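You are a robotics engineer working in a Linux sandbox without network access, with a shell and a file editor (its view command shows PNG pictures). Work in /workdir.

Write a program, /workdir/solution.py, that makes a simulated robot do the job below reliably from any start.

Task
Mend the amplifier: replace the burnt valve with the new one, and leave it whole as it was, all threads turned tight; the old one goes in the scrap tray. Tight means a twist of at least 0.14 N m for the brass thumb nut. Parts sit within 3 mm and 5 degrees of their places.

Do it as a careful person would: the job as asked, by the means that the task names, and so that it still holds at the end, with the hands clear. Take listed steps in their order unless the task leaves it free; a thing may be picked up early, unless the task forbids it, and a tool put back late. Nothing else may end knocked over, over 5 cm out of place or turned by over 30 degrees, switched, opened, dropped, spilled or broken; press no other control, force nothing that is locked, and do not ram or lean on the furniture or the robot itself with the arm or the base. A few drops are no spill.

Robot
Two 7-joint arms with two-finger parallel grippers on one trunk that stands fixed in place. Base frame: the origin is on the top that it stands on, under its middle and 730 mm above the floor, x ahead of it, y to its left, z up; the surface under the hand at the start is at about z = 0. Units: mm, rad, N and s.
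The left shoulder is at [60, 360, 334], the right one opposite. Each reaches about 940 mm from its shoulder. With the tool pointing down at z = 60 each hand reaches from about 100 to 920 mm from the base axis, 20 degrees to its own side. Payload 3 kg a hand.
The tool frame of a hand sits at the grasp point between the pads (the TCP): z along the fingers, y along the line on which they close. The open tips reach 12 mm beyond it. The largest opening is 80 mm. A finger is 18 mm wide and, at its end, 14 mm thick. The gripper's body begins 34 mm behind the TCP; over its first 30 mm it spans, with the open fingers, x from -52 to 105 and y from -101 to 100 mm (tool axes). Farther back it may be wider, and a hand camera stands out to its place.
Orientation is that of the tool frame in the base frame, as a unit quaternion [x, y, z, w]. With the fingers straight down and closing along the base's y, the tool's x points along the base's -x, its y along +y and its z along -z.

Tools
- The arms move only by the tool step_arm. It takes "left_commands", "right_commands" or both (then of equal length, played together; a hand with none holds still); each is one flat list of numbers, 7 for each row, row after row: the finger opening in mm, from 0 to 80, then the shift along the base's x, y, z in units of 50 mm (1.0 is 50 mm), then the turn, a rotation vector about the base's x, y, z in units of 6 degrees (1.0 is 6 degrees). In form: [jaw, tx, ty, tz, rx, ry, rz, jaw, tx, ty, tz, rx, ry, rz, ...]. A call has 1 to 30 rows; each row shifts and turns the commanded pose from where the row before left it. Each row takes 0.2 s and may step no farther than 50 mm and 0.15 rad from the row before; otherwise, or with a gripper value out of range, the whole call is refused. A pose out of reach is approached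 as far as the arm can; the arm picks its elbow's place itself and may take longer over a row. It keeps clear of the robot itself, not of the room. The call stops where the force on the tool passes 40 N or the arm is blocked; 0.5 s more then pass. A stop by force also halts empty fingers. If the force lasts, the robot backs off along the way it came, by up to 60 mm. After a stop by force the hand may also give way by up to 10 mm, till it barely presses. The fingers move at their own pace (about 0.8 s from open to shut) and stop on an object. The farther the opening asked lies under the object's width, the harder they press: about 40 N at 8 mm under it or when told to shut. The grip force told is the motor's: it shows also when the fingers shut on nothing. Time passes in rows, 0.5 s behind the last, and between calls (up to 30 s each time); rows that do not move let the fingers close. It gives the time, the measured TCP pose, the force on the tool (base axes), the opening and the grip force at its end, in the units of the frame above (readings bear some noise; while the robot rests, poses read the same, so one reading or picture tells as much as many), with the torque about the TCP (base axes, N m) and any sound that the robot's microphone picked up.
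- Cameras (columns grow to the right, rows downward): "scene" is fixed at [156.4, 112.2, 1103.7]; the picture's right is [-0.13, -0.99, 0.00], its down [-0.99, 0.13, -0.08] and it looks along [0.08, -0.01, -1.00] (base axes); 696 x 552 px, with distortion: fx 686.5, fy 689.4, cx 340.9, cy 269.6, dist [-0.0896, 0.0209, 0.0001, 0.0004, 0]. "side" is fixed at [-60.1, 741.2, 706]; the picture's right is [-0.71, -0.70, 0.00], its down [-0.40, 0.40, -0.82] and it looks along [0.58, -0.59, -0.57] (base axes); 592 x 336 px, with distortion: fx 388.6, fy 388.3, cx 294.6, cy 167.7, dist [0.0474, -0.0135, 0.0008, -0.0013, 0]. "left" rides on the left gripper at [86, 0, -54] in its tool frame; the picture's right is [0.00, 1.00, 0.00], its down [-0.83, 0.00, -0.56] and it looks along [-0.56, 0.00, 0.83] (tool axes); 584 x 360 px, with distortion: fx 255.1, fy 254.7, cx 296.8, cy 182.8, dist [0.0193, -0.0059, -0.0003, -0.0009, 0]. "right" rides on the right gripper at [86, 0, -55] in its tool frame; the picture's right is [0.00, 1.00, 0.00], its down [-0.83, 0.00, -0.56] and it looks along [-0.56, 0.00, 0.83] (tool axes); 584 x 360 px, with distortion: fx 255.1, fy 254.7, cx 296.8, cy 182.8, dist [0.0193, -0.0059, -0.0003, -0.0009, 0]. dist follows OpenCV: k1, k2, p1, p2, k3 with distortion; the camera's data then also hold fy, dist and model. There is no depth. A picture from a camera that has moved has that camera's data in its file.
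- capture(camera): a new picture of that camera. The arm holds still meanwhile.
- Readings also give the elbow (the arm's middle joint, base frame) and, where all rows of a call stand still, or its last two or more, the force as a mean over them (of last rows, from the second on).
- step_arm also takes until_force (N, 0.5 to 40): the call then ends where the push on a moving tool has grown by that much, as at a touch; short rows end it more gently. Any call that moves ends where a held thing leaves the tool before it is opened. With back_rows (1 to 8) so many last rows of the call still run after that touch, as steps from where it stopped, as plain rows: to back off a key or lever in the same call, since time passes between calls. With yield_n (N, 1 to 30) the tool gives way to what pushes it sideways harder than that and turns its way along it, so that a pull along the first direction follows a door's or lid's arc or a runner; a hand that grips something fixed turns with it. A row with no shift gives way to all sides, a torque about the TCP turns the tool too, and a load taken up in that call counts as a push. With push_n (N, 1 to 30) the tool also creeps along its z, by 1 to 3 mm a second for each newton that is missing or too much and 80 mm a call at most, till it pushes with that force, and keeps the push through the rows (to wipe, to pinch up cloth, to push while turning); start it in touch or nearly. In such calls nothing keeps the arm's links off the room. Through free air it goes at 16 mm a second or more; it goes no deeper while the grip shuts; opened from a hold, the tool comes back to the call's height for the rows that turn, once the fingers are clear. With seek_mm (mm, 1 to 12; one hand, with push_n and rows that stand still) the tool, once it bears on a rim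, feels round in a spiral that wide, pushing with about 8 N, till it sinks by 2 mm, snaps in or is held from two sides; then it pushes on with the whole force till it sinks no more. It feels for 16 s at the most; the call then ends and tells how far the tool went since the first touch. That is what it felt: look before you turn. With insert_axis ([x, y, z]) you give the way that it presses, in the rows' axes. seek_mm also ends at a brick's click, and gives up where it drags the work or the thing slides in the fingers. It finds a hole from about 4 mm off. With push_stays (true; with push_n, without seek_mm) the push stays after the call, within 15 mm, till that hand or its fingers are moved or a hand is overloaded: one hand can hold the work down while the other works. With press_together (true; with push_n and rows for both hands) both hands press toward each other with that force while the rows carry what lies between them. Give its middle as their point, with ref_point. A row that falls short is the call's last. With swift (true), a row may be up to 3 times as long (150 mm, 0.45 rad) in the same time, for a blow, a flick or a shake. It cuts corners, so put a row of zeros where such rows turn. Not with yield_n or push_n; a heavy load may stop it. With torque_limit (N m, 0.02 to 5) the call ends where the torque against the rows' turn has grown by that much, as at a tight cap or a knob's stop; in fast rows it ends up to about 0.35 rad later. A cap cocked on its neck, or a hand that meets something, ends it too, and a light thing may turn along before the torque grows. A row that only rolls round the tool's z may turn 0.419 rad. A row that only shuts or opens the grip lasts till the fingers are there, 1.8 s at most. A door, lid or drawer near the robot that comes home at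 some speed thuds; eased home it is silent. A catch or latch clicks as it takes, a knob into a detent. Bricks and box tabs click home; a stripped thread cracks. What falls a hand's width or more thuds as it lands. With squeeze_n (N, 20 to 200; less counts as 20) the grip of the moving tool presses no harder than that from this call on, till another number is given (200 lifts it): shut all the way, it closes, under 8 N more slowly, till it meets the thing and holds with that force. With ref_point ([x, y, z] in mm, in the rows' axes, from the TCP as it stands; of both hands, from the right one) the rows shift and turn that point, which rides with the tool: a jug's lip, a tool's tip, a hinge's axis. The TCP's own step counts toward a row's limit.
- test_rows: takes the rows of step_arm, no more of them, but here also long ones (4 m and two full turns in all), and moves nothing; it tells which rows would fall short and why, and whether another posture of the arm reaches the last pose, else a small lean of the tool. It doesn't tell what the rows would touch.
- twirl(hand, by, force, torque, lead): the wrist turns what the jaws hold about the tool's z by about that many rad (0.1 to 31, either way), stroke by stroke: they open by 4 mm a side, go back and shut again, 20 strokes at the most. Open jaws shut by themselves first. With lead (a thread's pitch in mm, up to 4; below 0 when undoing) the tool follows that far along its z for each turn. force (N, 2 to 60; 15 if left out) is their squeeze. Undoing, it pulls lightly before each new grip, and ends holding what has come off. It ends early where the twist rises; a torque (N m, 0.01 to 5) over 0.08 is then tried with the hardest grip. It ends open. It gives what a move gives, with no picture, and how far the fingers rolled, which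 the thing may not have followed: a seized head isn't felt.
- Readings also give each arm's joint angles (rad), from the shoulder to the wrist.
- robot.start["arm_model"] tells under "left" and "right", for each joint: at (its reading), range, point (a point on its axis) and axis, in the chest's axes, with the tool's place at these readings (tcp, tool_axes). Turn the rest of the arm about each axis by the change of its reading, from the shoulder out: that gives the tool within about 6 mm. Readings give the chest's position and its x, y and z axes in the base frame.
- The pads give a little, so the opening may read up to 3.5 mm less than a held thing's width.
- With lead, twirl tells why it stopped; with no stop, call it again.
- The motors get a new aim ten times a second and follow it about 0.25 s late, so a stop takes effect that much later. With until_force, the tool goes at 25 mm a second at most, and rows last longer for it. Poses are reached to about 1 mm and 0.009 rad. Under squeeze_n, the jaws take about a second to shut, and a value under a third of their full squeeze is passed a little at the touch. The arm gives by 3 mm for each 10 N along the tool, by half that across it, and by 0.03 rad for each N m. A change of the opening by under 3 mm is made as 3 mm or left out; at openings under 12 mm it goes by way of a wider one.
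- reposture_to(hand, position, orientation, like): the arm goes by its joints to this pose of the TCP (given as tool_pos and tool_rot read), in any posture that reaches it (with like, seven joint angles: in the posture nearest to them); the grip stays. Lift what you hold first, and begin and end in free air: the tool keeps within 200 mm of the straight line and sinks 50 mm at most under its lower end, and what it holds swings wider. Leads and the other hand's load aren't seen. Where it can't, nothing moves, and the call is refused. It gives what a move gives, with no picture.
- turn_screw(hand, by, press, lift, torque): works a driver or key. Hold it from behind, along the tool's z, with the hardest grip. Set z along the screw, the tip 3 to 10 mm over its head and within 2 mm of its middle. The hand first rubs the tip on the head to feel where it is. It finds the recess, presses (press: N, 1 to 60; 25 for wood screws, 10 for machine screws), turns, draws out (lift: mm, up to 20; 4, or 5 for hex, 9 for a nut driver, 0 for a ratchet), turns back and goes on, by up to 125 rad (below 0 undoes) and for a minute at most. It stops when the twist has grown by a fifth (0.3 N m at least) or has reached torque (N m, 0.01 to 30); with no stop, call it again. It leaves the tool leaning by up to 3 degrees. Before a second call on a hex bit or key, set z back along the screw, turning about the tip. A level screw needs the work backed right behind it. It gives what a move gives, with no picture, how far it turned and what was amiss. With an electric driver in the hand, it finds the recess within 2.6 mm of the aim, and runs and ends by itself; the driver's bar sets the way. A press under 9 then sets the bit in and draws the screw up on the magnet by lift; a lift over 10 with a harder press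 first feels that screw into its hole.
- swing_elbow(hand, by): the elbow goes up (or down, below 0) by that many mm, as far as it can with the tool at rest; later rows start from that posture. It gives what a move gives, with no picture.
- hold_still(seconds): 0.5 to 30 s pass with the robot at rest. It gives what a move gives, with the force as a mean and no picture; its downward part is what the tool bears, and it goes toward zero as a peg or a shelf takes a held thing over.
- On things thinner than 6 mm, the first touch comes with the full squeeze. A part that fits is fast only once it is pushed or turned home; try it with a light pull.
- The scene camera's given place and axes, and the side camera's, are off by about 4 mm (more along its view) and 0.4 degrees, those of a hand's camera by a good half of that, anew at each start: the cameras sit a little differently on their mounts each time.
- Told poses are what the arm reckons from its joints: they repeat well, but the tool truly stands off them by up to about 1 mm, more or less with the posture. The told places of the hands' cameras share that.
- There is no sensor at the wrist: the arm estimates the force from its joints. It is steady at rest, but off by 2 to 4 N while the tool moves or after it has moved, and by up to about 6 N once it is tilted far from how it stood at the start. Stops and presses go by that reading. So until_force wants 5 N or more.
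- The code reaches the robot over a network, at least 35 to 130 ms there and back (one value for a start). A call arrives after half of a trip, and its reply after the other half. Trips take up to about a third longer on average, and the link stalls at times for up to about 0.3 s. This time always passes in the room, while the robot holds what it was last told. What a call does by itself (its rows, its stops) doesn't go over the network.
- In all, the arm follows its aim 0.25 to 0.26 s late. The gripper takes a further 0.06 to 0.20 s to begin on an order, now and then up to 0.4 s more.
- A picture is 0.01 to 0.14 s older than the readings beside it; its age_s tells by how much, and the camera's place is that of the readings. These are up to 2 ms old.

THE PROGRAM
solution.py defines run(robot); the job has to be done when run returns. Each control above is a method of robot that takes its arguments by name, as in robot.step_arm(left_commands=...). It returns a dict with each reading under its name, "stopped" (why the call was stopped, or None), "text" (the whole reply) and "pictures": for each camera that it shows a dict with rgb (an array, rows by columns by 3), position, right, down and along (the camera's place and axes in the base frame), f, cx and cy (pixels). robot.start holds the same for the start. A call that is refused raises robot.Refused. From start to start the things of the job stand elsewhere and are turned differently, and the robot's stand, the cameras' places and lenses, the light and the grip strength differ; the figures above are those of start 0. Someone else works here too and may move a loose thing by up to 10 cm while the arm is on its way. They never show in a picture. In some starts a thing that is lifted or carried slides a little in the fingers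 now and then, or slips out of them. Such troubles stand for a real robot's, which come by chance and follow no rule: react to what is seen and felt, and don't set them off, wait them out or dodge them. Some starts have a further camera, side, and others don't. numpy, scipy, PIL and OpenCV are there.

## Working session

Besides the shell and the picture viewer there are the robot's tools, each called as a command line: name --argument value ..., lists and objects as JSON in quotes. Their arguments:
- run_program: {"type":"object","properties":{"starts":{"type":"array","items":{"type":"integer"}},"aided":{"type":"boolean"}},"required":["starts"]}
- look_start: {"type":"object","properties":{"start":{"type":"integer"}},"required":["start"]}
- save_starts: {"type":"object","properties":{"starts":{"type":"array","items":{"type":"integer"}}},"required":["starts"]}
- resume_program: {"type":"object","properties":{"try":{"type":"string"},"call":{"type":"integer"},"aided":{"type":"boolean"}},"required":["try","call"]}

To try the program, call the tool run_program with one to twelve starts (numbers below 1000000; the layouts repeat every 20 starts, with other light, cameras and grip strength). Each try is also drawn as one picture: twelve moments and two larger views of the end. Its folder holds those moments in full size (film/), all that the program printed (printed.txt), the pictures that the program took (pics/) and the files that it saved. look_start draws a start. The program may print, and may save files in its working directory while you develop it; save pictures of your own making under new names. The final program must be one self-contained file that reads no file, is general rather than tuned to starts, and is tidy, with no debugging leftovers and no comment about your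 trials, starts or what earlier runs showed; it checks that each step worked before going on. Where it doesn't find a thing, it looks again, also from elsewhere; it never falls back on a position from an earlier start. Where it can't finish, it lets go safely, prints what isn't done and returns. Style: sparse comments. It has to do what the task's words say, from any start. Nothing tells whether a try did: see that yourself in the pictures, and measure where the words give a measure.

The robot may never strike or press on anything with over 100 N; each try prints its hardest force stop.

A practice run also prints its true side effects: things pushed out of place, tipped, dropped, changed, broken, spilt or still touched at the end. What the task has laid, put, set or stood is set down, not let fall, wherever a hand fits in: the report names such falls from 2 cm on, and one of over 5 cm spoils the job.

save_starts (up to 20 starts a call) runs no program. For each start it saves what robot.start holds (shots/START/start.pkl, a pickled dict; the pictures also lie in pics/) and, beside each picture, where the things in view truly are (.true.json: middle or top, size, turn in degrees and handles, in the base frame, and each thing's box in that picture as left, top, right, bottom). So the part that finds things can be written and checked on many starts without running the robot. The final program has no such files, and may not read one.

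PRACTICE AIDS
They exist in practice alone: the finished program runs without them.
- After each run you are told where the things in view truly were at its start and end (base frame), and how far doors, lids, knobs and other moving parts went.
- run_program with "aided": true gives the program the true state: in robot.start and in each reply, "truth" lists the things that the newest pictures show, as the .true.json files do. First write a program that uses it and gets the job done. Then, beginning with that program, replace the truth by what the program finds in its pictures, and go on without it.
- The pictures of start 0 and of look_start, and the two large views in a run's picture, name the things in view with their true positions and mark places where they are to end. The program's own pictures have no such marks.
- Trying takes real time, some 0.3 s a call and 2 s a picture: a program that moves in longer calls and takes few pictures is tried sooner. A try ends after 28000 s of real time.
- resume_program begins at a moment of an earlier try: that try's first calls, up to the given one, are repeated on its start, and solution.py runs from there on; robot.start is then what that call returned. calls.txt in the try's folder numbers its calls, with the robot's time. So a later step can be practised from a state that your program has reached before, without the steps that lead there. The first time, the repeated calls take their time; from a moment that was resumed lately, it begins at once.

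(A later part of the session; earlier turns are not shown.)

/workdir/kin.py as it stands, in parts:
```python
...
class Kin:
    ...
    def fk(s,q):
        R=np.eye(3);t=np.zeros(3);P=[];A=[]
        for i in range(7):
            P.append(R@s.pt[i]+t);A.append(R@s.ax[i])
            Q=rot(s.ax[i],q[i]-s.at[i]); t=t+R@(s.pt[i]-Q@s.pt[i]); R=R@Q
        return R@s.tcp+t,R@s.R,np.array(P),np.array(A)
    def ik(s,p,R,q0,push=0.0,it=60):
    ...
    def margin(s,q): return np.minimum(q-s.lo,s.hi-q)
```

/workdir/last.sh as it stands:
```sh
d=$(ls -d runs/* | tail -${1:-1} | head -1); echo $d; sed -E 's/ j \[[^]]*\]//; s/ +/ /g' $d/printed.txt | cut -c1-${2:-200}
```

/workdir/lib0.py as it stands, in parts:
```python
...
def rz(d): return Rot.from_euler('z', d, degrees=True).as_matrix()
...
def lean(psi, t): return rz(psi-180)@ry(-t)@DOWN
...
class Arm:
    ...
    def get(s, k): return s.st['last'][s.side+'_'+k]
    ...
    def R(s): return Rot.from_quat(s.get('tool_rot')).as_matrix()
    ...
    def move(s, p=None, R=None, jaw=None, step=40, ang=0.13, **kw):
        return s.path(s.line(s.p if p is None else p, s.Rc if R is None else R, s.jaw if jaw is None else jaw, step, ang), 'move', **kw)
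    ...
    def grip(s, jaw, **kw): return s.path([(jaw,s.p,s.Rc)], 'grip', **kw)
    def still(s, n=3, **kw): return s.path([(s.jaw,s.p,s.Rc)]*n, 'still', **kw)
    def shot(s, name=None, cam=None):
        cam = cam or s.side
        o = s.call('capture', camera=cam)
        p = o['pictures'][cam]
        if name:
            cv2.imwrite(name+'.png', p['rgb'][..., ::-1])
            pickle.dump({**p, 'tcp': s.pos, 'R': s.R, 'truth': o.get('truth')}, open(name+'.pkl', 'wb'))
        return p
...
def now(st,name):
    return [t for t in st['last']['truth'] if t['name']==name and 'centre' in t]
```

View /workdir/v/m.png

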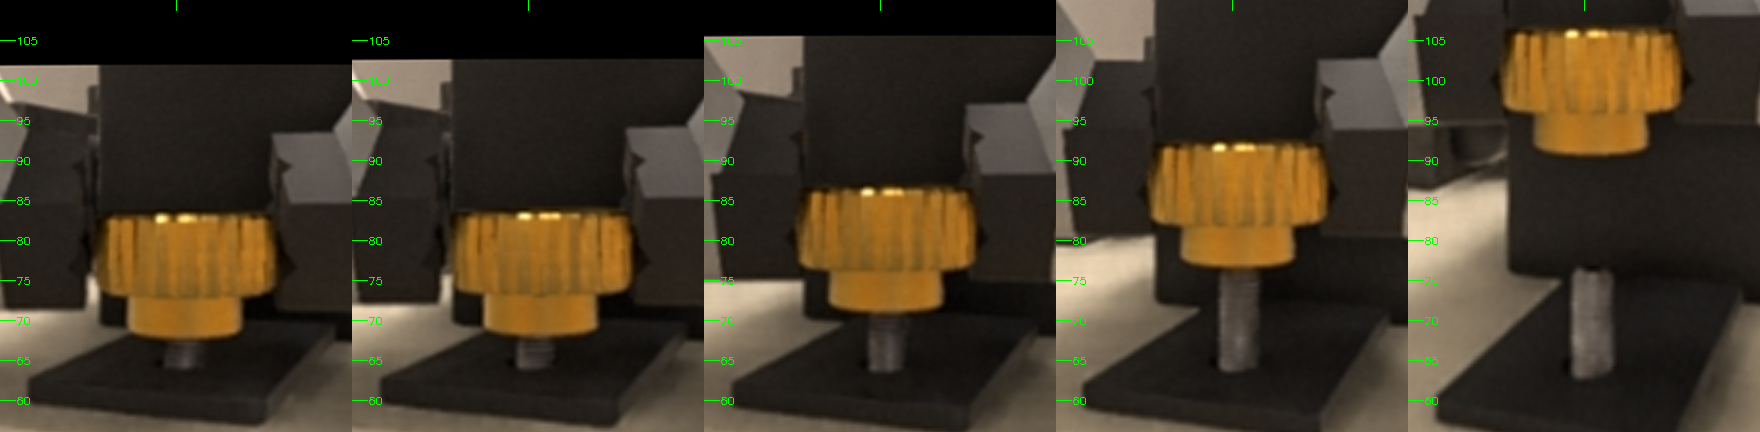

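resume_program --try "007_start0" --call 100 --aided true

```text
start 0: the program ran to its end; ended at 249 s after 129 calls; force stops 0; side effects: none; picture: runs/008_start0/film.png
truly, at the start (base frame, mm): valve cage middle [352.0, 125.0, 117.0], turned -90.0 degrees; new valve middle [389.0, 397.0, 25.0], turned -123.0 degrees; output valve middle [352.0, 125.0, 93.0], turned -90.0 degrees; rectifier valve middle [352.0, 69.0, 90.0], turned -90.0 degrees; valve shield middle [352.0, 181.0, 98.0], turned -90.0 degrees; brass thumb nut middle [352.0, 249.0, 70.0], turned -90.0 degrees; brass thumb nut middle [352.0, 1.0, 70.0], turned -90.0 degrees; scrap tray top [439.0, -165.0, 14.0], turned -90.0 degrees; leaflet middle [604.0, 125.0, 143.0], turned -90.0 degrees; scrap tray middle [439.0, -165.0, 24.0], turned -90.0 degrees; amplifier chassis middle [385.0, 125.0, 66.0], turned -90.0 degrees
truly, at the end (base frame, mm): valve cage middle [353.0, 125.0, 117.0], turned -90.0 degrees; new valve middle [389.0, 397.0, 25.0], turned -123.0 degrees; output valve middle [353.0, 125.0, 93.0], turned -90.0 degrees; rectifier valve middle [353.0, 69.0, 90.0], turned -90.0 degrees; valve shield middle [353.0, 181.0, 98.0], turned -90.0 degrees; brass thumb nut middle [353.0, 249.0, 70.0], turned -90.0 degrees; brass thumb nut middle [353.0, 1.0, 70.0], turned -59.0 degrees; scrap tray top [439.0, -165.0, 14.0], turned -90.0 degrees; amplifier chassis middle [386.0, 125.0, 66.0], turned -90.0 degrees; blue job board middle [440.0, 125.0, 13.0], turned -90.0 degrees; scrap tray middle [439.0, -165.0, 24.0], turned -90.0 degrees; leaflet middle [604.0, 125.0, 143.0], turned -90.0 degrees
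r 0.39 F [-3.0, 0.0, 1.7] T [-0.05, 0.05, 0.15] op 20.8 27.5 j [-0.92 -0.93  2.    2.27  0.57  0.9   1.82] 
  NUT -52.0 [353.0, 1.0, 70.0] 0 [353.0, 125.0, 117.0]
235.6 l move cmd [352.9   1.1  80. ] at [352.5   0.5  79.7] rerr 0.33 F [-2.4, 0.2, 1.5] T [-0.17, -0.21, 0.25] op 20.8 27.7 j [-0.9  -0.93  2.    2.29  0.56  0.87  1.78] 
236.8 l still cmd [352.9   1.1  80. ] at [352.5   0.5  79.7] rerr 0.40 F [-3.5, 1.1, 1.5] T [-0.26, -0.28, 0.05] op 20.8 27.9 j [-0.9  -0.93  2.    2.29  0.56  0.87  1.78] 
  NUT -54.0 [353.0, 1.0, 70.0] 0 [353.0, 125.0, 117.0]
237.9 l move cmd [352.9   1.1  80. ] at [352.6   0.5  79.7] rerr 0.41 F [-8.0, 1.1, 2.9] T [0.03, -0.2, 0.32] op 20.8 27.6 j [-0.91 -0.9   2.01  2.31  0.53  0.82  1.77] 
239.1 l still cmd [352.9   1.1  80. ] at [352.6   0.5  79.7] rerr 0.24 F [-2.5, -0.4, -0.7] T [0.04, -0.13, 0.17] op 20.8 27.4 j [-0.91 -0.9   2.01  2.31  0.53  0.81  1.77] 
  NUT -56.0 [353.0, 1.0, 70.0] 0 [353.0, 125.0, 117.0]
240.1 l move cmd [352.9   1.1  80. ] at [352.6   0.6  79.6] rerr 0.32 F [-4.2, 0.4, 2.6] T [-0.02, -0.26, 0.37] op 20.8 27.6 j [-0.9  -0.89  2.01  2.33  0.53  0.78  1.73] 
241.3 l still cmd [352.9   1.1  80. ] at [352.6   0.6  79.6] rerr 0.08 F [-1.5, -0.3, 0.5] T [-0.15, -0.36, 0.11] op 20.8 28.0 j [-0.9  -0.89  2.01  2.33  0.53  0.78  1.73] 
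  NUT -58.0 [353.0, 1.0, 70.0] 0 [353.0, 125.0, 117.0]
242.7 l move cmd [352.9   1.1  80. ] at [352.9   1.   79.4] rerr 0.11 F [-1.9, -2.2, 3.3] T [0.08, -0.06, 0.38] op 21.0 28.5 j [-0.88 -0.87  2.02  2.37  0.52  0.7   1.65] 
243.9 l still cmd [352.9   1.1  80. ] at [352.9   1.   79.4] rerr 0.13 F [0.5, -2.6, 2.3] T [0.09, -0.11, 0.24] op 21.0 28.3 j [-0.88 -0.87  2.02  2.37  0.52  0.69  1.65] 
  NUT -59.0 [353.0, 1.0, 70.0] 0 [353.0, 125.0, 117.0]
245.3 l move cmd [352.9   1.1  80. ] at [352.9   0.8  79.4] rerr 0.24 F [0.4, -0.1, 1.2] T [-0.08, -0.07, 0.34] op 21.0 29.0 j [-0.87 -0.85  2.02  2.4   0.5   0.62  1.58] 
246.5 l still cmd [352.9   1.1  80. ] at [352.9   0.8  79.4] rerr 0.08 F [1.4, -0.4, 1.0] T [-0.11, -0.07, 0.25] op 21.0 28.8 j [-0.87 -0.85  2.02  2.4   0.5   0.62  1.58] 
  NUT -59.0 [353.0, 1.0, 70.0] 0 [353.0, 125.0, 117.0]
248.0 l grip cmd [352.9   1.1  80. ] at [352.9   0.8  79.4] rerr 0.08 F [0.0, -0.1, 1.0] T [0.0, 0.01, 0.25] op 30.0 0.0 j [-0.87 -0.85  2.02  2.4   0.5   0.62  1.58] 
249.4 l still cmd [352.9   1.1  80. ] at [352.9   0.8  79.4] rerr 0.08 F [0.0, 0.0, 1.1] T [-0.01, 0.02, 0.25] op 30.0 0.1 j [-0.87 -0.85  2.02  2.4   0.5   0.62  1.58]
```

```bash
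cd /workdir; sh last.sh 1 260 | grep -v "move cmd.*op 2[01].*XX" | awk '!/ l move/ || NR<32' | cut -c1-190
```

```text
runs/008_start0
114.3 l move cmd [352.9 1.1 95.4] at [352.7 1.3 94.9] rerr 0.33 F [-3.1, -1.5, 1.8] T [0.17, -0.25, 0.05] op 21.0 23.3 
115.9 l move cmd [352.9 1.1 83.6] at [352.8 1.3 83.6] rerr 0.33 F [-1.7, -1.1, 3.0] T [0.1, -0.14, 0.14] op 21.0 23.6 ["stopped in row 4 (left hand): the force on the tool changed by as much
 NUT -23.0 [353.0, 1.0, 75.0] 0 [353.0, 125.0, 117.0]
116.8 l move cmd [352.9 1.1 81.9] at [352.8 1.3 83.6] rerr 0.33 F [-2.3, -0.1, 6.1] T [0.09, -0.08, 0.11] op 21.0 23.9 
118.8 l move cmd [352.9 1.1 81.9] at [353.3 1. 83.4] rerr 0.29 F [0.0, 0.2, 5.4] T [-0.03, 0.04, 0.17] op 21.0 23.3 
 NUT -50.0 [353.0, 1.0, 75.0] 0 [353.0, 125.0, 117.0]
119.6 l move cmd [352.9 1.1 86.4] at [353.3 1. 83.5] rerr 0.30 F [0.4, -2.2, -7.2] T [-0.03, 0.01, 0.17] op 21.0 23.3 
 NUT -50.0 [353.0, 1.0, 75.0] 0 [353.0, 125.0, 117.0]
120.4 l move cmd [352.9 1.1 82.4] at [353.3 1. 83.4] rerr 0.30 F [-1.7, 1.1, 5.2] T [-0.02, 0.05, 0.15] op 21.0 23.2 
121.9 l grip cmd [352.9 1.1 82.4] at [353.2 1.1 82.2] rerr 0.29 F [-1.5, -0.3, 1.4] T [0.06, -0.02, 0.22] op 29.8 0.1 
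123.5 l move cmd [352.9 1.1 83.4] at [352.7 1.5 83.7] rerr 0.38 F [-2.3, -2.5, 1.0] T [0.11, -0.12, 0.1] op 29.8 0.0 
124.7 l grip cmd [352.9 1.1 83.4] at [352.7 1.5 83.7] rerr 0.30 F [-2.0, -2.3, 0.8] T [0.1, -0.09, 0.1] op 21.0 23.4 
125.5 l move cmd [352.9 1.1 81.9] at [352.8 1.5 83.7] rerr 0.30 F [-3.5, -0.4, 7.6] T [0.11, -0.11, 0.09] op 21.0 23.0 
127.4 l move cmd [352.9 1.1 81.9] at [353.4 1.2 83.5] rerr 0.21 F [-2.1, 0.8, 9.3] T [-0.03, -0.08, 0.14] op 21.0 23.3 
 NUT -80.0 [353.0, 1.0, 75.0] 0 [353.0, 125.0, 117.0]
128.2 l move cmd [352.9 1.1 86.4] at [353.4 1.2 83.5] rerr 0.12 F [-1.2, -2.7, -7.7] T [-0.05, -0.07, 0.15] op 21.0 23.5 
 NUT -80.0 [353.0, 1.0, 75.0] 0 [353.0, 125.0, 117.0]
129.1 l move cmd [352.9 1.1 82.4] at [353.4 1.2 83.5] rerr 0.12 F [-4.0, 0.4, 5.3] T [-0.05, -0.02, 0.14] op 21.0 23.1 
130.6 l grip cmd [352.9 1.1 82.4] at [353.4 1.2 82.7] rerr 0.27 F [-1.5, 0.7, 2.6] T [-0.09, 0.01, 0.11] op 29.8 0.0 
132.1 l move cmd [352.9 1.1 83.4] at [352.3 1.4 83.6] rerr 0.18 F [-2.1, 1.2, 0.7] T [-0.06, -0.1, 0.03] op 29.8 0.1 
133.5 l grip cmd [352.9 1.1 83.4] at [352.7 1.4 83.5] rerr 0.29 F [-2.9, -1.1, 0.4] T [0.16, -0.22, 0.04] op 21.0 23.1 
134.3 l move cmd [352.9 1.1 81.9] at [352.7 1.4 83.5] rerr 0.24 F [-4.2, 0.7, 7.1] T [0.17, -0.21, 0.03] op 21.0 23.0 
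136.2 l move cmd [352.9 1.1 81.9] at [353.1 1.1 83.4] rerr 0.24 F [-0.8, 1.3, 6.6] T [0.05, -0.07, 0.1] op 21.0 23.2 
 NUT -109.0 [353.0, 1.0, 75.0] 0 [353.0, 125.0, 117.0]
137.1 l move cmd [352.9 1.1 86.4] at [353.1 1.1 83.4] rerr 0.13 F [-0.9, -2.1, -10.0] T [0.05, -0.11, 0.11] op 21.0 23.0 
 NUT -109.0 [353.0, 1.0, 75.0] 0 [353.0, 125.0, 117.0]
137.9 l move cmd [352.9 1.1 82.4] at [353.2 1.1 83.4] rerr 0.13 F [-3.2, 0.8, 2.3] T [0.06, -0.06, 0.1] op 21.0 23.7 
139.3 l grip cmd [352.9 1.1 82.4] at [353.4 1.2 82.5] rerr 0.13 F [-1.3, -0.5, 0.8] T [0.0, -0.06, 0.18] op 29.8 0.0 
140.9 l move cmd [352.9 1.1 83.4] at [353.1 1.3 82.9] rerr 0.26 F [-2.0, -0.7, 1.4] T [0.02, 0.03, 0.12] op 29.8 0.1 
142.2 l grip cmd [352.9 1.1 83.4] at [352.6 1.2 83.5] rerr 0.18 F [0.3, -0.8, 1.4] T [0.07, 0.22, 0.17] op 21.0 22.8 
 NUT -139.0 [353.0, 1.0, 75.0] 0 [353.0, 125.0, 117.0]
 NUT -139.0 [353.0, 1.0, 75.0] 0 [353.0, 125.0, 117.0]
147.6 l grip cmd [352.9 1.1 82.4] at [353.1 1. 82.4] rerr 0.31 F [-1.8, -0.7, 1.0] T [0.09, -0.07, 0.09] op 29.8 0.0 
149.9 l grip cmd [352.9 1.1 83.4] at [353.1 1.8 82.8] rerr 0.23 F [-1.1, -0.3, 1.8] T [-0.06, -0.01, 0.19] op 23.9 0.0 
 NUT -139.0 [353.0, 1.0, 75.0] 0 [353.0, 125.0, 117.0]
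154.4 l path cmd [352.9 1.1 83.4] at [352.1 1. 83.5] rerr 0.23 F [-2.7, -2.5, 0.6] T [0.25, -0.3, 0.07] op 23.9 0.1 
 NUT -144.0 [353.0, 1.0, 74.0] 0 [353.0, 125.0, 117.0]
VAR 0 turn 5.0
158.8 l path cmd [352.9 1.1 82.7] at [352.4 1.3 82. ] rerr 0.23 F [-2.8, -1.9, 1.2] T [0.1, -0.23, 0.02] op 23.9 0.2 
 NUT -143.0 [353.0, 1.0, 73.0] 0 [353.0, 125.0, 117.0]
VAR 1 turn 359.0
163.3 l path cmd [352.9 1.1 82. ] at [352.4 0.8 82.1] rerr 0.29 F [-1.2, -2.5, 0.5] T [0.21, -0.02, 0.08] op 23.9 0.0 
 NUT -154.0 [353.0, 1.0, 72.0] 0 [353.0, 125.0, 117.0]
VAR 2 turn 11.0
167.7 l path cmd [352.9 1.1 81.3] at [353. 1. 81.5] rerr 0.29 F [-2.0, -2.9, 0.8] T [0.13, -0.11, 0.04] op 23.9 0.0 
 NUT -173.0 [353.0, 1.0, 71.0] 0 [353.0, 125.0, 117.0]
VAR 3 turn 19.0
172.1 l path cmd [352.9 1.1 80.6] at [352.5 1.5 80.4] rerr 0.29 F [-1.8, -0.5, -0.2] T [-0.07, -0.08, 0.13] op 23.9 0.2 
 NUT -145.0 [353.0, 1.0, 71.0] 0 [353.0, 125.0, 117.0]
VAR 4 turn 332.0
176.6 l path cmd [352.9 1.1 80. ] at [352.4 1.1 79.3] rerr 0.29 F [-1.5, -2.1, 0.7] T [0.2, -0.15, 0.07] op 23.9 0.1 
 NUT -33.0 [353.0, 1.0, 70.0] 0 [353.0, 125.0, 117.0]
VAR 5 turn 248.0
181.0 l path cmd [352.9 1.1 80. ] at [352.4 0.9 79.3] rerr 0.13 F [-1.9, -3.7, 1.0] T [0.24, -0.23, 0.16] op 23.9 0.0 
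 NUT -46.0 [353.0, 1.0, 70.0] 0 [353.0, 125.0, 117.0]
VAR 6 turn 13.0
182.1 l grip cmd [352.9 1.1 80. ] at [352.4 0.8 79.3] rerr 0.13 F [-1.9, -3.6, 1.1] T [0.23, -0.23, 0.16] op 29.8 0.0 
184.2 l still cmd [352.9 1.1 80. ] at [352.4 0.8 79.3] rerr 0.13 F [-1.9, -3.7, 1.1] T [0.24, -0.23, 0.16] op 29.8 0.0 
185.3 l grip cmd [352.9 1.1 80. ] at [352.4 0.8 79.3] rerr 0.13 F [-1.2, -3.8, 1.0] T [0.25, -0.17, 0.19] op 21.0 18.1 
186.7 l still cmd [352.9 1.1 80. ] at [352.4 0.8 79.3] rerr 0.22 F [-1.1, -3.9, 1.1] T [0.24, -0.18, 0.24] op 21.0 17.8 
188.8 l still cmd [352.9 1.1 80. ] at [352.4 0.6 79.3] rerr 0.14 F [-4.4, -2.6, 1.1] T [0.26, -0.19, 0.24] op 21.2 19.1 
 NUT -46.0 [353.0, 1.0, 70.0] 0 [353.0, 125.0, 117.0]
191.0 l still cmd [352.9 1.1 80. ] at [352.5 0.8 79.2] rerr 0.25 F [-6.5, -0.9, 1.2] T [0.16, -0.35, 0.01] op 21.2 19.6 
 NUT -46.0 [353.0, 1.0, 70.0] 0 [353.0, 125.0, 117.0]
193.2 l still cmd [352.9 1.1 80. ] at [352.6 0.8 79.2] rerr 0.33 F [-4.7, -0.8, 0.9] T [0.1, -0.08, 0.11] op 21.4 19.8 
 NUT -47.0 [353.0, 1.0, 70.0] 0 [353.0, 125.0, 117.0]
195.4 l still cmd [352.9 1.1 80. ] at [352.6 0.8 79.2] rerr 0.22 F [-3.0, -2.8, 1.6] T [0.25, -0.27, 0.09] op 21.2 19.5 
 NUT -47.0 [353.0, 1.0, 70.0] 0 [353.0, 125.0, 117.0]
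198.0 l still cmd [352.9 1.1 80. ] at [353.1 1. 79.5] rerr 0.09 F [-0.1, -1.0, 1.7] T [0.13, -0.24, 0.15] op 21.2 19.1 
 NUT -47.0 [353.0, 1.0, 70.0] 0 [353.0, 125.0, 117.0]
200.6 l still cmd [352.9 1.1 80. ] at [352.8 0.6 79.5] rerr 0.10 F [-2.8, -1.0, 2.0] T [-0.06, -0.21, 0.06] op 21.0 18.2 
 NUT -47.0 [353.0, 1.0, 70.0] 0 [353.0, 125.0, 117.0]
202.1 l grip cmd [352.9 1.1 80. ] at [352.8 0.6 79.4] rerr 0.10 F [-1.6, -0.5, 1.5] T [0.01, -0.12, 0.1] op 29.8 0.0 
203.5 l still cmd [352.9 1.1 80. ] at [352.8 0.6 79.4] rerr 0.10 F [-1.6, -0.4, 1.5] T [0.01, -0.12, 0.1] op 29.8 0.0 
204.2 l grip cmd [352.9 1.1 80. ] at [352.8 0.6 79.4] rerr 0.10 F [-1.6, -0.5, 1.5] T [0.02, -0.11, 0.1] op 29.8 0.0 
207.0 l still cmd [352.9 1.1 80. ] at [353. 0.2 79.7] rerr 0.55 F [-1.6, -0.3, 1.4] T [-0.07, -0.2, 0.17] op 29.8 0.1 
208.3 l grip cmd [352.9 1.1 80. ] at [352.3 0.4 79.4] rerr 0.43 F [-2.6, -1.0, 2.2] T [0.07, -0.1, 0.19] op 21.0 17.9 
209.7 l still cmd [352.9 1.1 80. ] at [352.3 0.4 79.4] rerr 0.37 F [-2.5, -0.7, 1.3] T [0.01, -0.28, 0.18] op 21.0 17.9 
211.8 l still cmd [352.9 1.1 80. ] at [352.3 0.3 79.4] rerr 0.29 F [-5.2, -0.4, 2.5] T [0.09, -0.02, 0.28] op 21.0 18.5 
 NUT -48.0 [353.0, 1.0, 70.0] 0 [353.0, 125.0, 117.0]
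214.0 l still cmd [352.9 1.1 80. ] at [352.4 0.4 79.3] rerr 0.22 F [-4.0, -0.4, 0.5] T [0.13, 0.02, 0.22] op 21.2 19.6 
 NUT -49.0 [353.0, 1.0, 70.0] 0 [353.0, 125.0, 117.0]
216.2 l still cmd [352.9 1.1 80. ] at [352.3 0.3 79.3] rerr 0.28 F [2.3, -1.7, 0.4] T [0.08, 0.18, 0.29] op 21.2 19.9 
 NUT -49.0 [353.0, 1.0, 70.0] 0 [353.0, 125.0, 117.0]
218.4 l still cmd [352.9 1.1 80. ] at [352.5 0.5 79.3] rerr 0.25 F [-1.7, -0.8, 2.3] T [0.05, -0.01, 0.09] op 21.4 20.3 
 NUT -49.0 [353.0, 1.0, 70.0] 0 [353.0, 125.0, 117.0]
221.0 l still cmd [352.9 1.1 80. ] at [352.7 0.9 79.2] rerr 0.25 F [-1.1, -1.1, 2.1] T [-0.07, -0.28, -0.04] op 21.2 19.5 
 NUT -49.0 [353.0, 1.0, 70.0] 0 [353.0, 125.0, 117.0]
223.6 l still cmd [352.9 1.1 80. ] at [352.7 0.7 79.2] rerr 0.26 F [-1.9, 0.1, 2.1] T [0.0, -0.09, 0.01] op 21.0 19.2 
 NUT -49.0 [353.0, 1.0, 70.0] 0 [353.0, 125.0, 117.0]
225.1 l grip cmd [352.9 1.1 80. ] at [352.7 0.7 79.2] rerr 0.26 F [-2.6, 0.2, 2.1] T [0.0, -0.13, 0.02] op 30.0 0.1 
226.5 l still cmd [352.9 1.1 80. ] at [352.7 0.7 79.2] rerr 0.26 F [-2.6, 0.2, 2.1] T [0.0, -0.12, 0.03] op 30.0 0.0 
227.2 l grip cmd [352.9 1.1 80. ] at [352.7 0.7 79.2] rerr 0.26 F [-2.6, 0.2, 2.1] T [0.0, -0.12, 0.03] op 30.0 0.1 
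230.0 l still cmd [352.9 1.1 80. ] at [352.9 0.2 79.6] rerr 0.45 F [-1.3, 0.0, 1.1] T [-0.08, -0.05, 0.04] op 30.0 0.0 
231.1 l grip cmd [352.9 1.1 80. ] at [352.5 0.5 79.7] rerr 0.46 F [-0.1, -0.4, 0.8] T [0.06, 0.08, 0.11] op 20.8 27.4 
232.5 l still cmd [352.9 1.1 80. ] at [352.5 0.5 79.7] rerr 0.46 F [-0.9, -0.1, 0.8] T [-0.08, -0.21, 0.01] op 20.8 27.8 
234.6 l still cmd [352.9 1.1 80. ] at [352.5 0.5 79.7] rerr 0.39 F [-3.0, 0.0, 1.7] T [-0.05, 0.05, 0.15] op 20.8 27.5 
 NUT -52.0 [353.0, 1.0, 70.0] 0 [353.0, 125.0, 117.0]
236.8 l still cmd [352.9 1.1 80. ] at [352.5 0.5 79.7] rerr 0.40 F [-3.5, 1.1, 1.5] T [-0.26, -0.28, 0.05] op 20.8 27.9 
 NUT -54.0 [353.0, 1.0, 70.0] 0 [353.0, 125.0, 117.0]
239.1 l still cmd [352.9 1.1 80. ] at [352.6 0.5 79.7] rerr 0.24 F [-2.5, -0.4, -0.7] T [0.04, -0.13, 0.17] op 20.8 27.4 
 NUT -56.0 [353.0, 1.0, 70.0] 0 [353.0, 125.0, 117.0]
241.3 l still cmd [352.9 1.1 80. ] at [352.6 0.6 79.6] rerr 0.08 F [-1.5, -0.3, 0.5] T [-0.15, -0.36, 0.11] op 20.8 28.0 
 NUT -58.0 [353.0, 1.0, 70.0] 0 [353.0, 125.0, 117.0]
243.9 l still cmd [352.9 1.1 80. ] at [352.9 1. 79.4] rerr 0.13 F [0.5, -2.6, 2.3] T [0.09, -0.11, 0.24] op 21.0 28.3 
 NUT -59.0 [353.0, 1.0, 70.0] 0 [353.0, 125.0, 117.0]
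246.5 l still cmd [352.9 1.1 80. ] at [352.9 0.8 79.4] rerr 0.08 F [1.4, -0.4, 1.0] T [-0.11, -0.07, 0.25] op 21.0 28.8 
 NUT -59.0 [353.0, 1.0, 70.0] 0 [353.0, 125.0, 117.0]
248.0 l grip cmd [352.9 1.1 80. ] at [352.9 0.8 79.4] rerr 0.08 F [0.0, -0.1, 1.0] T [0.0, 0.01, 0.25] op 30.0 0.0 
249.4 l still cmd [352.9 1.1 80. ] at [352.9 0.8 79.4] rerr 0.08 F [0.0, 0.0, 1.1] T [-0.01, 0.02, 0.25] op 30.0 0.1 
```

```bash
cd /workdir; tail -1 runs/008_start0/calls.txt; cat > body.py <<'EOF'
def run(robot):
    st = {'last': dict(robot.start)}
    L, Rr = Arm(robot,'left',st), Arm(robot,'right',st)
    arm=L
    nut = np.array([352.7,0.8,80])
    def yaw(tag):
        arm.shot(); t=now(st,'brass thumb nut')[1]; y=arm.R[:,1]
        print('NUT',tag,t['yaw'],t['centre'],'psi %.1f'%((np.degrees(np.arctan2(y[1],y[0]))+180)%360),'T',arm.get('torque'),'F',arm.get('force'),arm.get('grip_force'),arm.get('opening'),now(st,'valve cage')[0]['centre'])
    def home():
        arm.grip(30); arm.move(nut,lean(254,30))
    # back to the seat first
    arm.move(nut,lean(222,30)); arm.grip(0,squeeze_n=200); yaw('gripped'); arm.move(R=lean(254,30),ang=.05); yaw('undone')
    arm.grip(30); arm.move(nut,lean(230,30)); arm.grip(0); arm.move(R=lean(254,30),ang=.05); yaw('undone')
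    for lim in (0.1,0.15,0.2,0.25,0.3,0.3,0.4,0.4,0.5,0.6,0.8,0.8,1.0):
        home(); arm.grip(0); yaw('pre')
        o=arm.move(R=lean(222,30),ang=.035,torque_limit=lim)
        yaw('lim %.2f %s'%(lim,(o['stopped'] or '')[:60]))
        print([l for l in o['text'].split('\n') if 'sound' in l or 'crack' in l])
        arm.still(3); yaw('  later')
        arm.grip(30); yaw('  open')
EOF
cat lib0.py body.py > solution.py
```

```text
229 249.4 s step_arm
```

resume_program --try "008_start0" --call 229 --aided true

```text
start 0: the program ran to its end; ended at 375 s after 140 calls; force stops 0; side effects: none; picture: runs/009_start0/film.png
truly, at the start (base frame, mm): valve cage middle [352.0, 125.0, 117.0], turned -90.0 degrees; new valve middle [389.0, 397.0, 25.0], turned -123.0 degrees; output valve middle [352.0, 125.0, 93.0], turned -90.0 degrees; rectifier valve middle [352.0, 69.0, 90.0], turned -90.0 degrees; valve shield middle [352.0, 181.0, 98.0], turned -90.0 degrees; brass thumb nut middle [352.0, 249.0, 70.0], turned -90.0 degrees; brass thumb nut middle [352.0, 1.0, 70.0], turned -90.0 degrees; scrap tray top [439.0, -165.0, 14.0], turned -90.0 degrees; leaflet middle [604.0, 125.0, 143.0], turned -90.0 degrees; scrap tray middle [439.0, -165.0, 24.0], turned -90.0 degrees; amplifier chassis middle [385.0, 125.0, 66.0], turned -90.0 degrees
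truly, at the end (base frame, mm): valve cage middle [353.0, 125.0, 117.0], turned -90.0 degrees; new valve middle [389.0, 397.0, 25.0], turned -123.0 degrees; output valve middle [353.0, 125.0, 93.0], turned -90.0 degrees; rectifier valve middle [353.0, 69.0, 90.0], turned -90.0 degrees; valve shield middle [353.0, 181.0, 98.0], turned -90.0 degrees; brass thumb nut middle [353.0, 249.0, 70.0], turned -90.0 degrees; brass thumb nut middle [353.0, 1.0, 70.0], turned -71.0 degrees; scrap tray top [439.0, -165.0, 14.0], turned -90.0 degrees; amplifier chassis middle [386.0, 125.0, 66.0], turned -90.0 degrees; blue job board middle [440.0, 125.0, 13.0], turned -90.0 degrees; scrap tray middle [439.0, -165.0, 24.0], turned -90.0 degrees; leaflet middle [604.0, 125.0, 143.0], turned -90.0 degrees
.94] 
NUT pre -69.0 [353.0, 1.0, 70.0] psi 344.1 T [-0.06, 0.17, 0.22] F [-0.5, -1.2, 3.7] 40.3 20.8 [353.0, 125.0, 117.0]
362.4 l move cmd [352.7   0.8  80. ] at [353.    1.   79.5] rerr 0.83 F [1.8, -2.6, 2.1] T [0.0, -0.19, 0.33] op 20.8 40.8 j [-0.85 -0.85  2.02  2.42  0.52  0.58  1.52] 
NUT lim 0.80  -70.0 [353.0, 1.0, 70.0] psi 312.8 T [0.0, -0.19, 0.33] F [1.8, -2.6, 2.1] 40.8 20.8 [353.0, 125.0, 117.0]
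[]
363.6 l still cmd [352.7   0.8  80. ] at [353.    1.   79.5] rerr 0.60 F [0.2, -1.6, 2.4] T [-0.03, -0.2, 0.2] op 20.8 40.1 j [-0.85 -0.85  2.02  2.42  0.52  0.58  1.52] 
NUT   later -70.0 [353.0, 1.0, 70.0] psi 312.6 T [-0.03, -0.2, 0.2] F [0.2, -1.6, 2.4] 40.1 20.8 [353.0, 125.0, 117.0]
364.6 l grip cmd [352.7   0.8  80. ] at [352.9   1.   79.5] rerr 0.15 F [-2.6, -0.7, 1.8] T [0.13, -0.14, 0.1] op 29.8 0.1 j [-0.85 -0.85  2.02  2.43  0.52  0.57  1.51] 
NUT   open -70.0 [353.0, 1.0, 70.0] psi 312.1 T [0.13, -0.14, 0.1] F [-2.6, -0.7, 1.8] 0.1 29.8 [353.0, 125.0, 117.0]
365.5 l grip cmd [352.7   0.8  80. ] at [353.    1.1  79.5] rerr 0.15 F [-2.5, -0.7, 1.8] T [0.12, -0.13, 0.11] op 29.8 0.2 j [-0.85 -0.85  2.02  2.43  0.52  0.57  1.51] 
367.1 l move cmd [352.7   0.8  80. ] at [352.7   0.4  79.2] rerr 0.44 F [-1.6, -2.1, 1.6] T [0.14, -0.05, 0.08] op 29.8 0.0 j [-0.96 -0.92  2.01  2.24  0.55  0.96  1.94] 
368.0 l grip cmd [352.7   0.8  80. ] at [352.4   0.6  79.2] rerr 0.17 F [-5.5, -1.8, 3.5] T [0.2, 0.08, 0.11] op 20.8 40.2 j [-0.96 -0.92  2.01  2.24  0.55  0.95  1.93] 
NUT pre -70.0 [353.0, 1.0, 70.0] psi 344.1 T [0.2, 0.08, 0.11] F [-5.5, -1.8, 3.5] 40.2 20.8 [353.0, 125.0, 117.0]
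371.8 l move cmd [352.7   0.8  80. ] at [352.7   0.7  79.3] rerr 0.72 F [0.2, -0.3, 1.0] T [-0.04, -0.05, 0.48] op 20.8 40.4 j [-0.87 -0.83  2.03  2.43  0.48  0.57  1.55] 
NUT lim 1.00  -71.0 [353.0, 1.0, 70.0] psi 312.7 T [-0.04, -0.05, 0.48] F [0.2, -0.3, 1.0] 40.4 20.8 [353.0, 125.0, 117.0]
[]
373.1 l still cmd [352.7   0.8  80. ] at [352.7   0.7  79.3] rerr 0.45 F [-0.9, 0.4, 1.1] T [-0.19, -0.15, 0.18] op 20.8 40.0 j [-0.87 -0.83  2.03  2.43  0.48  0.56  1.54] 
NUT   later -71.0 [353.0, 1.0, 70.0] psi 312.4 T [-0.19, -0.15, 0.18] F [-0.9, 0.4, 1.1] 40.0 20.8 [353.0, 125.0, 117.0]
374.6 l grip cmd [352.7   0.8  80. ] at [352.7   0.8  79.3] rerr 0.32 F [-2.1, 0.2, 0.9] T [0.04, -0.1, 0.09] op 29.6 0.0 j [-0.87 -0.83  2.03  2.43  0.48  0.56  1.54] 
NUT   open -71.0 [353.0, 1.0, 70.0] psi 311.9 T [0.04, -0.1, 0.09] F [-2.1, 0.2, 0.9] 0.0 29.6 [353.0, 125.0, 117.0]
```

```bash
cd /workdir; sh last.sh 1 260 | grep -E "^NUT|crack"
```

```text
NUT gripped -59.0 [353.0, 1.0, 70.0] psi 311.8 T [-0.11, -0.17, -0.08] F [-2.7, 0.7, 1.3] 40.0 21.0 [353.0, 125.0, 117.0]
NUT undone -47.0 [353.0, 1.0, 70.0] psi 343.8 T [0.02, 0.16, 0.01] F [-2.4, 1.6, 0.4] 40.6 20.6 [353.0, 125.0, 117.0]
NUT undone -23.0 [353.0, 1.0, 70.0] psi 343.9 T [-0.02, -0.08, 0.08] F [-4.1, 0.5, -0.4] 39.9 20.8 [353.0, 125.0, 117.0]
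NUT pre -23.0 [353.0, 1.0, 70.0] psi 343.9 T [-0.04, -0.12, 0.08] F [-2.2, -0.2, -0.2] 40.0 20.8 [353.0, 125.0, 117.0]
NUT lim 0.10 stopped in row 4 (left hand): the torque grew by the amount -29.0 [353.0, 1.0, 70.0] psi 337.2 T [0.13, -0.1, 0.05] F [-2.2, -0.8, 1.2] 40.1 20.8 [353.0, 125.0, 117.0]
NUT later -29.0 [353.0, 1.0, 70.0] psi 337.3 T [0.14, -0.06, 0.06] F [-0.9, -1.5, 0.0] 40.4 20.8 [353.0, 125.0, 117.0]
NUT open -29.0 [353.0, 1.0, 70.0] psi 337.3 T [0.17, -0.02, 0.1] F [-1.5, -1.5, 0.0] 0.0 29.6 [353.0, 125.0, 117.0]
NUT pre -29.0 [353.0, 1.0, 70.0] psi 344.1 T [0.0, -0.1, 0.07] F [-3.1, -0.2, 0.4] 39.5 21.0 [353.0, 125.0, 117.0]
NUT lim 0.15 stopped in row 5 (left hand): the torque grew by the amount -36.0 [353.0, 1.0, 70.0] psi 336.6 T [0.11, 0.13, 0.05] F [0.3, -1.7, 2.0] 40.6 21.0 [353.0, 125.0, 117.0]
NUT later -36.0 [353.0, 1.0, 70.0] psi 336.8 T [0.03, 0.14, 0.15] F [-2.1, -0.8, 3.8] 39.4 21.0 [353.0, 125.0, 117.0]
NUT open -36.0 [353.0, 1.0, 70.0] psi 336.8 T [0.01, 0.1, 0.14] F [-0.4, -1.0, 1.9] 0.1 30.0 [353.0, 125.0, 117.0]
NUT pre -36.0 [353.0, 1.0, 70.0] psi 344.4 T [0.12, -0.08, 0.15] F [-2.8, -1.2, 0.1] 40.1 21.0 [353.0, 125.0, 117.0]
NUT lim 0.20 stopped in row 7 (left hand): the torque grew by the amount -48.0 [353.0, 1.0, 70.0] psi 333.4 T [0.14, 0.04, 0.13] F [-3.5, -1.9, 3.4] 40.3 21.0 [353.0, 125.0, 117.0]
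NUT later -48.0 [353.0, 1.0, 70.0] psi 333.6 T [0.03, -0.15, 0.02] F [-0.6, -2.4, 1.5] 39.7 21.0 [353.0, 125.0, 117.0]
NUT open -48.0 [353.0, 1.0, 70.0] psi 333.6 T [0.08, -0.05, 0.07] F [-1.4, -1.9, 1.6] 0.0 29.8 [353.0, 125.0, 117.0]
NUT pre -48.0 [353.0, 1.0, 70.0] psi 344.2 T [-0.29, -0.1, 0.06] F [-0.3, 0.6, 2.5] 39.8 20.6 [353.0, 125.0, 117.0]
NUT lim 0.25 stopped in row 3 (left hand): the torque grew by the amount -50.0 [353.0, 1.0, 70.0] psi 340.1 T [0.13, 0.15, 0.07] F [-1.4, -0.9, 4.1] 40.0 20.6 [353.0, 125.0, 117.0]
NUT later -50.0 [353.0, 1.0, 70.0] psi 340.3 T [0.07, -0.05, 0.14] F [-1.3, -0.5, 3.6] 40.5 20.6 [353.0, 125.0, 117.0]
NUT open -50.0 [353.0, 1.0, 70.0] psi 340.3 T [0.11, 0.17, 0.21] F [0.7, -1.4, 1.4] 0.0 30.7 [353.0, 125.0, 117.0]
NUT pre -50.0 [353.0, 1.0, 70.0] psi 344.2 T [0.2, 0.06, 0.12] F [-1.2, -0.5, 0.1] 39.8 20.8 [353.0, 125.0, 117.0]
NUT lim 0.30 stopped in row 8 (left hand): the torque grew by the amount -57.0 [353.0, 1.0, 70.0] psi 331.1 T [0.11, 0.1, 0.02] F [-1.2, -0.4, 1.8] 40.0 20.6 [353.0, 125.0, 117.0]
NUT later -57.0 [353.0, 1.0, 70.0] psi 331.3 T [-0.02, -0.09, 0.16] F [-2.5, 0.3, 2.6] 40.1 20.6 [353.0, 125.0, 117.0]
NUT open -57.0 [353.0, 1.0, 70.0] psi 331.3 T [0.09, 0.1, 0.16] F [0.2, -0.9, -0.4] 0.0 30.7 [353.0, 125.0, 117.0]
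NUT pre -57.0 [353.0, 1.0, 70.0] psi 344.1 T [-0.05, -0.05, 0.03] F [-5.1, 0.8, 2.0] 39.8 21.0 [353.0, 125.0, 117.0]
NUT lim 0.30 stopped in row 7 (left hand): the torque grew by the amount -57.0 [353.0, 1.0, 70.0] psi 333.2 T [0.05, 0.07, 0.06] F [1.4, -0.4, 1.9] 39.8 20.6 [353.0, 125.0, 117.0]
NUT later -57.0 [353.0, 1.0, 70.0] psi 333.4 T [0.08, 0.15, 0.17] F [-1.0, -0.1, 2.4] 40.0 20.6 [353.0, 125.0, 117.0]
NUT open -57.0 [353.0, 1.0, 70.0] psi 333.4 T [-0.04, -0.04, 0.19] F [-1.5, -0.3, 1.9] 0.0 30.7 [353.0, 125.0, 117.0]
NUT pre -57.0 [353.0, 1.0, 70.0] psi 344.4 T [0.17, 0.02, 0.19] F [1.0, -3.1, 0.5] 39.7 21.0 [353.0, 125.0, 117.0]
NUT lim 0.40 -65.0 [353.0, 1.0, 70.0] psi 312.9 T [0.02, -0.07, 0.34] F [-0.6, 0.3, 1.1] 40.0 21.0 [353.0, 125.0, 117.0]
NUT later -65.0 [353.0, 1.0, 70.0] psi 312.8 T [-0.16, -0.22, 0.1] F [1.1, 0.1, 0.7] 40.4 21.0 [353.0, 125.0, 117.0]
NUT open -65.0 [353.0, 1.0, 70.0] psi 312.6 T [-0.02, -0.25, -0.03] F [-3.2, 1.2, 0.1] 0.1 30.0 [353.0, 125.0, 117.0]
NUT pre -65.0 [353.0, 1.0, 70.0] psi 344.7 T [-0.08, -0.1, 0.15] F [-2.4, -0.4, 1.7] 39.9 21.0 [353.0, 125.0, 117.0]
NUT lim 0.40 stopped in row 14 (left hand): the torque grew by the amount -66.0 [353.0, 1.0, 70.0] psi 319.9 T [0.25, 0.23, 0.3] F [1.6, -1.8, 1.4] 39.9 20.8 [353.0, 125.0, 117.0]
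NUT later -66.0 [353.0, 1.0, 70.0] psi 320.0 T [-0.07, -0.06, 0.17] F [-0.6, -0.8, 2.3] 40.4 20.8 [353.0, 125.0, 117.0]
NUT open -66.0 [353.0, 1.0, 70.0] psi 320.0 T [0.07, 0.09, 0.17] F [-1.1, -1.3, 1.4] 0.1 30.7 [353.0, 125.0, 117.0]
NUT pre -66.0 [353.0, 1.0, 70.0] psi 344.1 T [0.06, 0.23, 0.2] F [-1.3, -1.1, 2.7] 39.6 21.0 [353.0, 125.0, 117.0]
NUT lim 0.50 -67.0 [353.0, 1.0, 70.0] psi 312.7 T [0.06, 0.12, 0.33] F [0.6, -1.8, 2.0] 40.1 21.0 [353.0, 125.0, 117.0]
NUT later -67.0 [353.0, 1.0, 70.0] psi 312.3 T [0.11, 0.22, 0.2] F [0.6, -2.8, 2.0] 39.9 21.0 [353.0, 125.0, 117.0]
NUT open -67.0 [353.0, 1.0, 70.0] psi 311.9 T [0.01, 0.09, 0.08] F [-1.4, -0.9, 2.3] 0.2 30.0 [353.0, 125.0, 117.0]
NUT pre -67.0 [353.0, 1.0, 70.0] psi 344.1 T [0.19, 0.01, 0.26] F [0.5, -2.6, 1.4] 39.9 21.0 [353.0, 125.0, 117.0]
NUT lim 0.60 -68.0 [353.0, 1.0, 70.0] psi 312.3 T [0.28, 0.15, 0.32] F [-0.7, 1.5, 2.1] 39.9 21.0 [353.0, 125.0, 117.0]
NUT later -68.0 [353.0, 1.0, 70.0] psi 312.1 T [0.33, 0.17, 0.26] F [-0.8, 2.0, 2.4] 39.9 21.0 [353.0, 125.0, 117.0]
NUT open -68.0 [353.0, 1.0, 70.0] psi 312.1 T [0.05, 0.05, 0.04] F [-0.9, 0.2, 1.3] 0.1 29.8 [353.0, 125.0, 117.0]
NUT pre -68.0 [353.0, 1.0, 70.0] psi 344.3 T [0.14, -0.1, 0.23] F [-4.0, -1.0, 1.9] 40.3 20.8 [353.0, 125.0, 117.0]
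NUT lim 0.80 -69.0 [353.0, 1.0, 70.0] psi 312.5 T [-0.09, -0.01, 0.35] F [0.6, 0.4, 0.9] 39.9 20.8 [353.0, 125.0, 117.0]
NUT later -69.0 [353.0, 1.0, 70.0] psi 312.3 T [-0.28, -0.19, 0.07] F [0.7, 1.1, 1.2] 40.0 20.8 [353.0, 125.0, 117.0]
NUT open -69.0 [353.0, 1.0, 70.0] psi 312.2 T [-0.16, -0.11, 0.06] F [-1.4, 1.4, 0.8] 0.1 29.8 [353.0, 125.0, 117.0]
NUT pre -69.0 [353.0, 1.0, 70.0] psi 344.1 T [-0.06, 0.17, 0.22] F [-0.5, -1.2, 3.7] 40.3 20.8 [353.0, 125.0, 117.0]
NUT lim 0.80 -70.0 [353.0, 1.0, 70.0] psi 312.8 T [0.0, -0.19, 0.33] F [1.8, -2.6, 2.1] 40.8 20.8 [353.0, 125.0, 117.0]
NUT later -70.0 [353.0, 1.0, 70.0] psi 312.6 T [-0.03, -0.2, 0.2] F [0.2, -1.6, 2.4] 40.1 20.8 [353.0, 125.0, 117.0]
NUT open -70.0 [353.0, 1.0, 70.0] psi 312.1 T [0.13, -0.14, 0.1] F [-2.6, -0.7, 1.8] 0.1 29.8 [353.0, 125.0, 117.0]
NUT pre -70.0 [353.0, 1.0, 70.0] psi 344.1 T [0.2, 0.08, 0.11] F [-5.5, -1.8, 3.5] 40.2 20.8 [353.0, 125.0, 117.0]
NUT lim 1.00 -71.0 [353.0, 1.0, 70.0] psi 312.7 T [-0.04, -0.05, 0.48] F [0.2, -0.3, 1.0] 40.4 20.8 [353.0, 125.0, 117.0]
NUT later -71.0 [353.0, 1.0, 70.0] psi 312.4 T [-0.19, -0.15, 0.18] F [-0.9, 0.4, 1.1] 40.0 20.8 [353.0, 125.0, 117.0]
NUT open -71.0 [353.0, 1.0, 70.0] psi 311.9 T [0.04, -0.1, 0.09] F [-2.1, 0.2, 0.9] 0.0 29.6 [353.0, 125.0, 117.0]
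```

```bash
cd /workdir; cat > srch.py <<'EOF'
from kin import *
rng=np.random.default_rng(0)
K={k:Kin(k) for k in('left','right')}
import sys
for s in (1,-1):
 for y0 in (25,125):
  for side in ('left','right'):
   for flip in (0,1):
    k=K[side]; t=28
    F=rz(180) if flip else np.eye(3)
    p=np.array([352,y0+s*124,80.])
    pose=lambda phi: lean(180-s*(90-phi),t)@F
    sols=[]
    for n in range(14):
        q,e=k.ik(p,pose(28),k.lo+(k.hi-k.lo)*(.15+.7*rng.random(7)),push=.4,it=70)
        if e>2e-3: continue
        if any(np.abs(q-o[1]).max()<.5 for o in sols): continue
        m=k.margin(q).min(); qs=[]
        for rngs in ((21,14),(35,42)):
            qq=q
            for phi in rngs:
                qq,e=k.ik(p,pose(phi),qq); m=min(m,k.margin(qq).min()) if e<2e-3 else -1
            qs.append(qq)
        sols.append((m,q,np.abs(qs[0]-qs[1]).max()))
    sols.sort(key=lambda o:-o[0])
    for m,q,dq in sols[:2]:
        P=k.fk(q)[2]
        if m>0.02: print('nut',s,'y0',y0,side,'inner' if flip else 'outer','m %.2f dq %.2f'%(m,dq),q,'elbow',P[3].round(),'wrist',P[4].round())
EOF
time python3 srch.py
```

```text
nut 1 y0 25 left outer m 0.27 dq 0.59 [ 1.47  0.15 -0.73  2.74  2.2   0.3  -2.48] elbow [125. 259. 638.] wrist [287. 155. 295.]
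nut 1 y0 25 left outer m 0.26 dq 0.47 [-1.03  0.71  1.11  2.72 -2.27  0.23  1.08] elbow [244. 522. 550.] wrist [358. 304. 243.]
nut 1 y0 25 left inner m 0.28 dq 0.63 [ 1.26  0.13 -0.53  2.73  2.22  0.28  0.62] elbow [134. 267. 638.] wrist [291. 155. 296.]
nut 1 y0 25 left inner m 0.26 dq 0.48 [ 1.84  0.22 -1.07  2.76  2.16  0.38  0.77] elbow [102. 237. 634.] wrist [279. 157. 293.]
nut 1 y0 25 right outer m 0.12 dq 0.42 [-0.98 -1.29  1.91  1.77  0.82  1.23  1.75] elbow [-48. -58. 396.] wrist [237. 182. 270.]
nut 1 y0 25 right outer m 0.10 dq 0.42 [ 2.15  1.26 -1.21  1.77  0.79  1.22  1.77] elbow [-45. -58. 403.] wrist [237. 181. 271.]
nut 1 y0 25 right inner m 1.04 dq 0.26 [ 1.3   0.65 -0.16  1.81 -0.33  1.03 -0.69] elbow [ 142. -118.  537.] wrist [285. 156. 295.]
nut 1 y0 25 right inner m 0.89 dq 0.30 [ 1.79  0.8  -0.71  1.82  0.14  0.99 -0.99] elbow [ 54. -84. 509.] wrist [262. 163. 286.]
nut 1 y0 125 left outer m 0.21 dq 0.77 [-1.07  0.23  1.42  2.82  2.14  0.13 -2.9 ] elbow [172. 396. 639.] wrist [323. 258. 303.]
nut 1 y0 125 left outer m 0.14 dq 0.69 [-0.39  0.01  0.8   2.88  2.    0.32 -2.64] elbow [139. 329. 649.] wrist [301. 255. 299.]
nut 1 y0 125 left inner m 0.14 dq 0.68 [-0.39  0.01  0.8   2.88  2.    0.32  0.51] elbow [139. 329. 649.] wrist [301. 255. 299.]
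nut 1 y0 125 left inner m 0.14 dq 0.59 [-1.32 -0.03  1.75  2.88  1.99  0.36  0.54] elbow [133. 316. 649.] wrist [298. 255. 298.]
nut 1 y0 125 right inner m 0.68 dq 0.34 [ 1.58  0.99 -0.51  1.32  0.06  1.24 -0.89] elbow [ 98. -56. 448.] wrist [269. 259. 289.]
nut 1 y0 125 right inner m 0.64 dq 0.31 [ 0.79  1.04  0.65  1.27 -0.89  1.47 -0.45] elbow [ 239. -107.  437.] wrist [305. 255. 300.]
nut -1 y0 25 left outer m 0.19 dq 0.42 [-0.91 -1.23  1.91  1.96  0.82  1.14  1.69] elbow [-68.  70. 413.] wrist [ 234. -136.  268.]
nut -1 y0 25 left outer m 0.15 dq 0.40 [ 2.21  1.16 -1.19  1.97  0.75  1.09  1.73] elbow [-58.  71. 431.] wrist [ 235. -133.  269.]
nut -1 y0 25 left inner m 0.97 dq 0.25 [ 1.01  0.54  0.11  1.99 -0.54  0.99 -0.56] elbow [177. 159. 563.] wrist [ 296. -105.  298.]
nut -1 y0 25 left inner m 0.94 dq 0.27 [ 1.79  0.68 -0.7   2.02  0.04  0.89 -0.96] elbow [ 59. 107. 541.] wrist [ 264. -111.  287.]
nut -1 y0 25 right outer m 0.31 dq 0.30 [-1.   -0.49  1.93  2.72  2.13  0.53 -2.06] elbow [  31. -172.  600.] wrist [ 255. -116.  282.]
nut -1 y0 25 right outer m 0.30 dq 0.59 [-0.94  0.86  1.16  2.69 -2.16  0.4   1.03] elbow [ 275. -525.  516.] wrist [ 354. -255.  242.]
nut -1 y0 25 right inner m 0.33 dq 0.37 [-1.13 -0.38  2.04  2.69  2.15  0.44  0.99] elbow [  62. -192.  614.] wrist [ 262. -112.  286.]
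nut -1 y0 25 right inner m 0.31 dq 0.59 [-0.93  0.85  1.16  2.68 -2.16  0.39 -2.1 ] elbow [ 275. -522.  518.] wrist [ 355. -255.  242.]
nut -1 y0 125 left outer m 0.31 dq 0.41 [-0.8  -1.13  1.9   2.29  0.84  0.96  1.57] elbow [-91.  93. 446.] wrist [229. -44. 263.]
nut -1 y0 125 left outer m 0.30 dq 0.40 [ 2.33  1.1  -1.23  2.29  0.82  0.94  1.58] elbow [-87.  94. 453.] wrist [229. -43. 263.]
nut -1 y0 125 left inner m 0.71 dq 0.28 [ 0.06  0.6   0.95  2.27 -1.05  1.13 -0.29] elbow [274. 279. 567.] wrist [319.  -7. 302.]
nut -1 y0 125 left inner m 0.67 dq 0.27 [ 0.66  0.37  0.33  2.3  -0.73  0.89 -0.48] elbow [192. 223. 600.] wrist [303.  -5. 299.]
nut -1 y0 125 right outer m 0.52 dq 0.40 [ 1.65  0.38 -0.61  2.45  2.15  0.22 -2.06] elbow [  92. -176.  602.] wrist [255. -16. 282.]
nut -1 y0 125 right outer m 0.50 dq 0.44 [ 2.25  0.75 -1.15  2.53  2.07  0.6  -1.69] elbow [ -31. -126.  543.] wrist [233. -36. 268.]
nut -1 y0 125 right inner m 0.50 dq 0.39 [ 2.13  0.61 -1.05  2.51  2.07  0.48  1.36] elbow [   6. -139.  569.] wrist [238. -30. 271.]
nut -1 y0 125 right inner m 0.49 dq 0.40 [-1.   -0.62  2.08  2.51  2.07  0.49  1.37] elbow [   3. -138.  567.] wrist [238. -31. 271.]
real	0m4.222s
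user	0m4.187s
sys	0m0.079s
```

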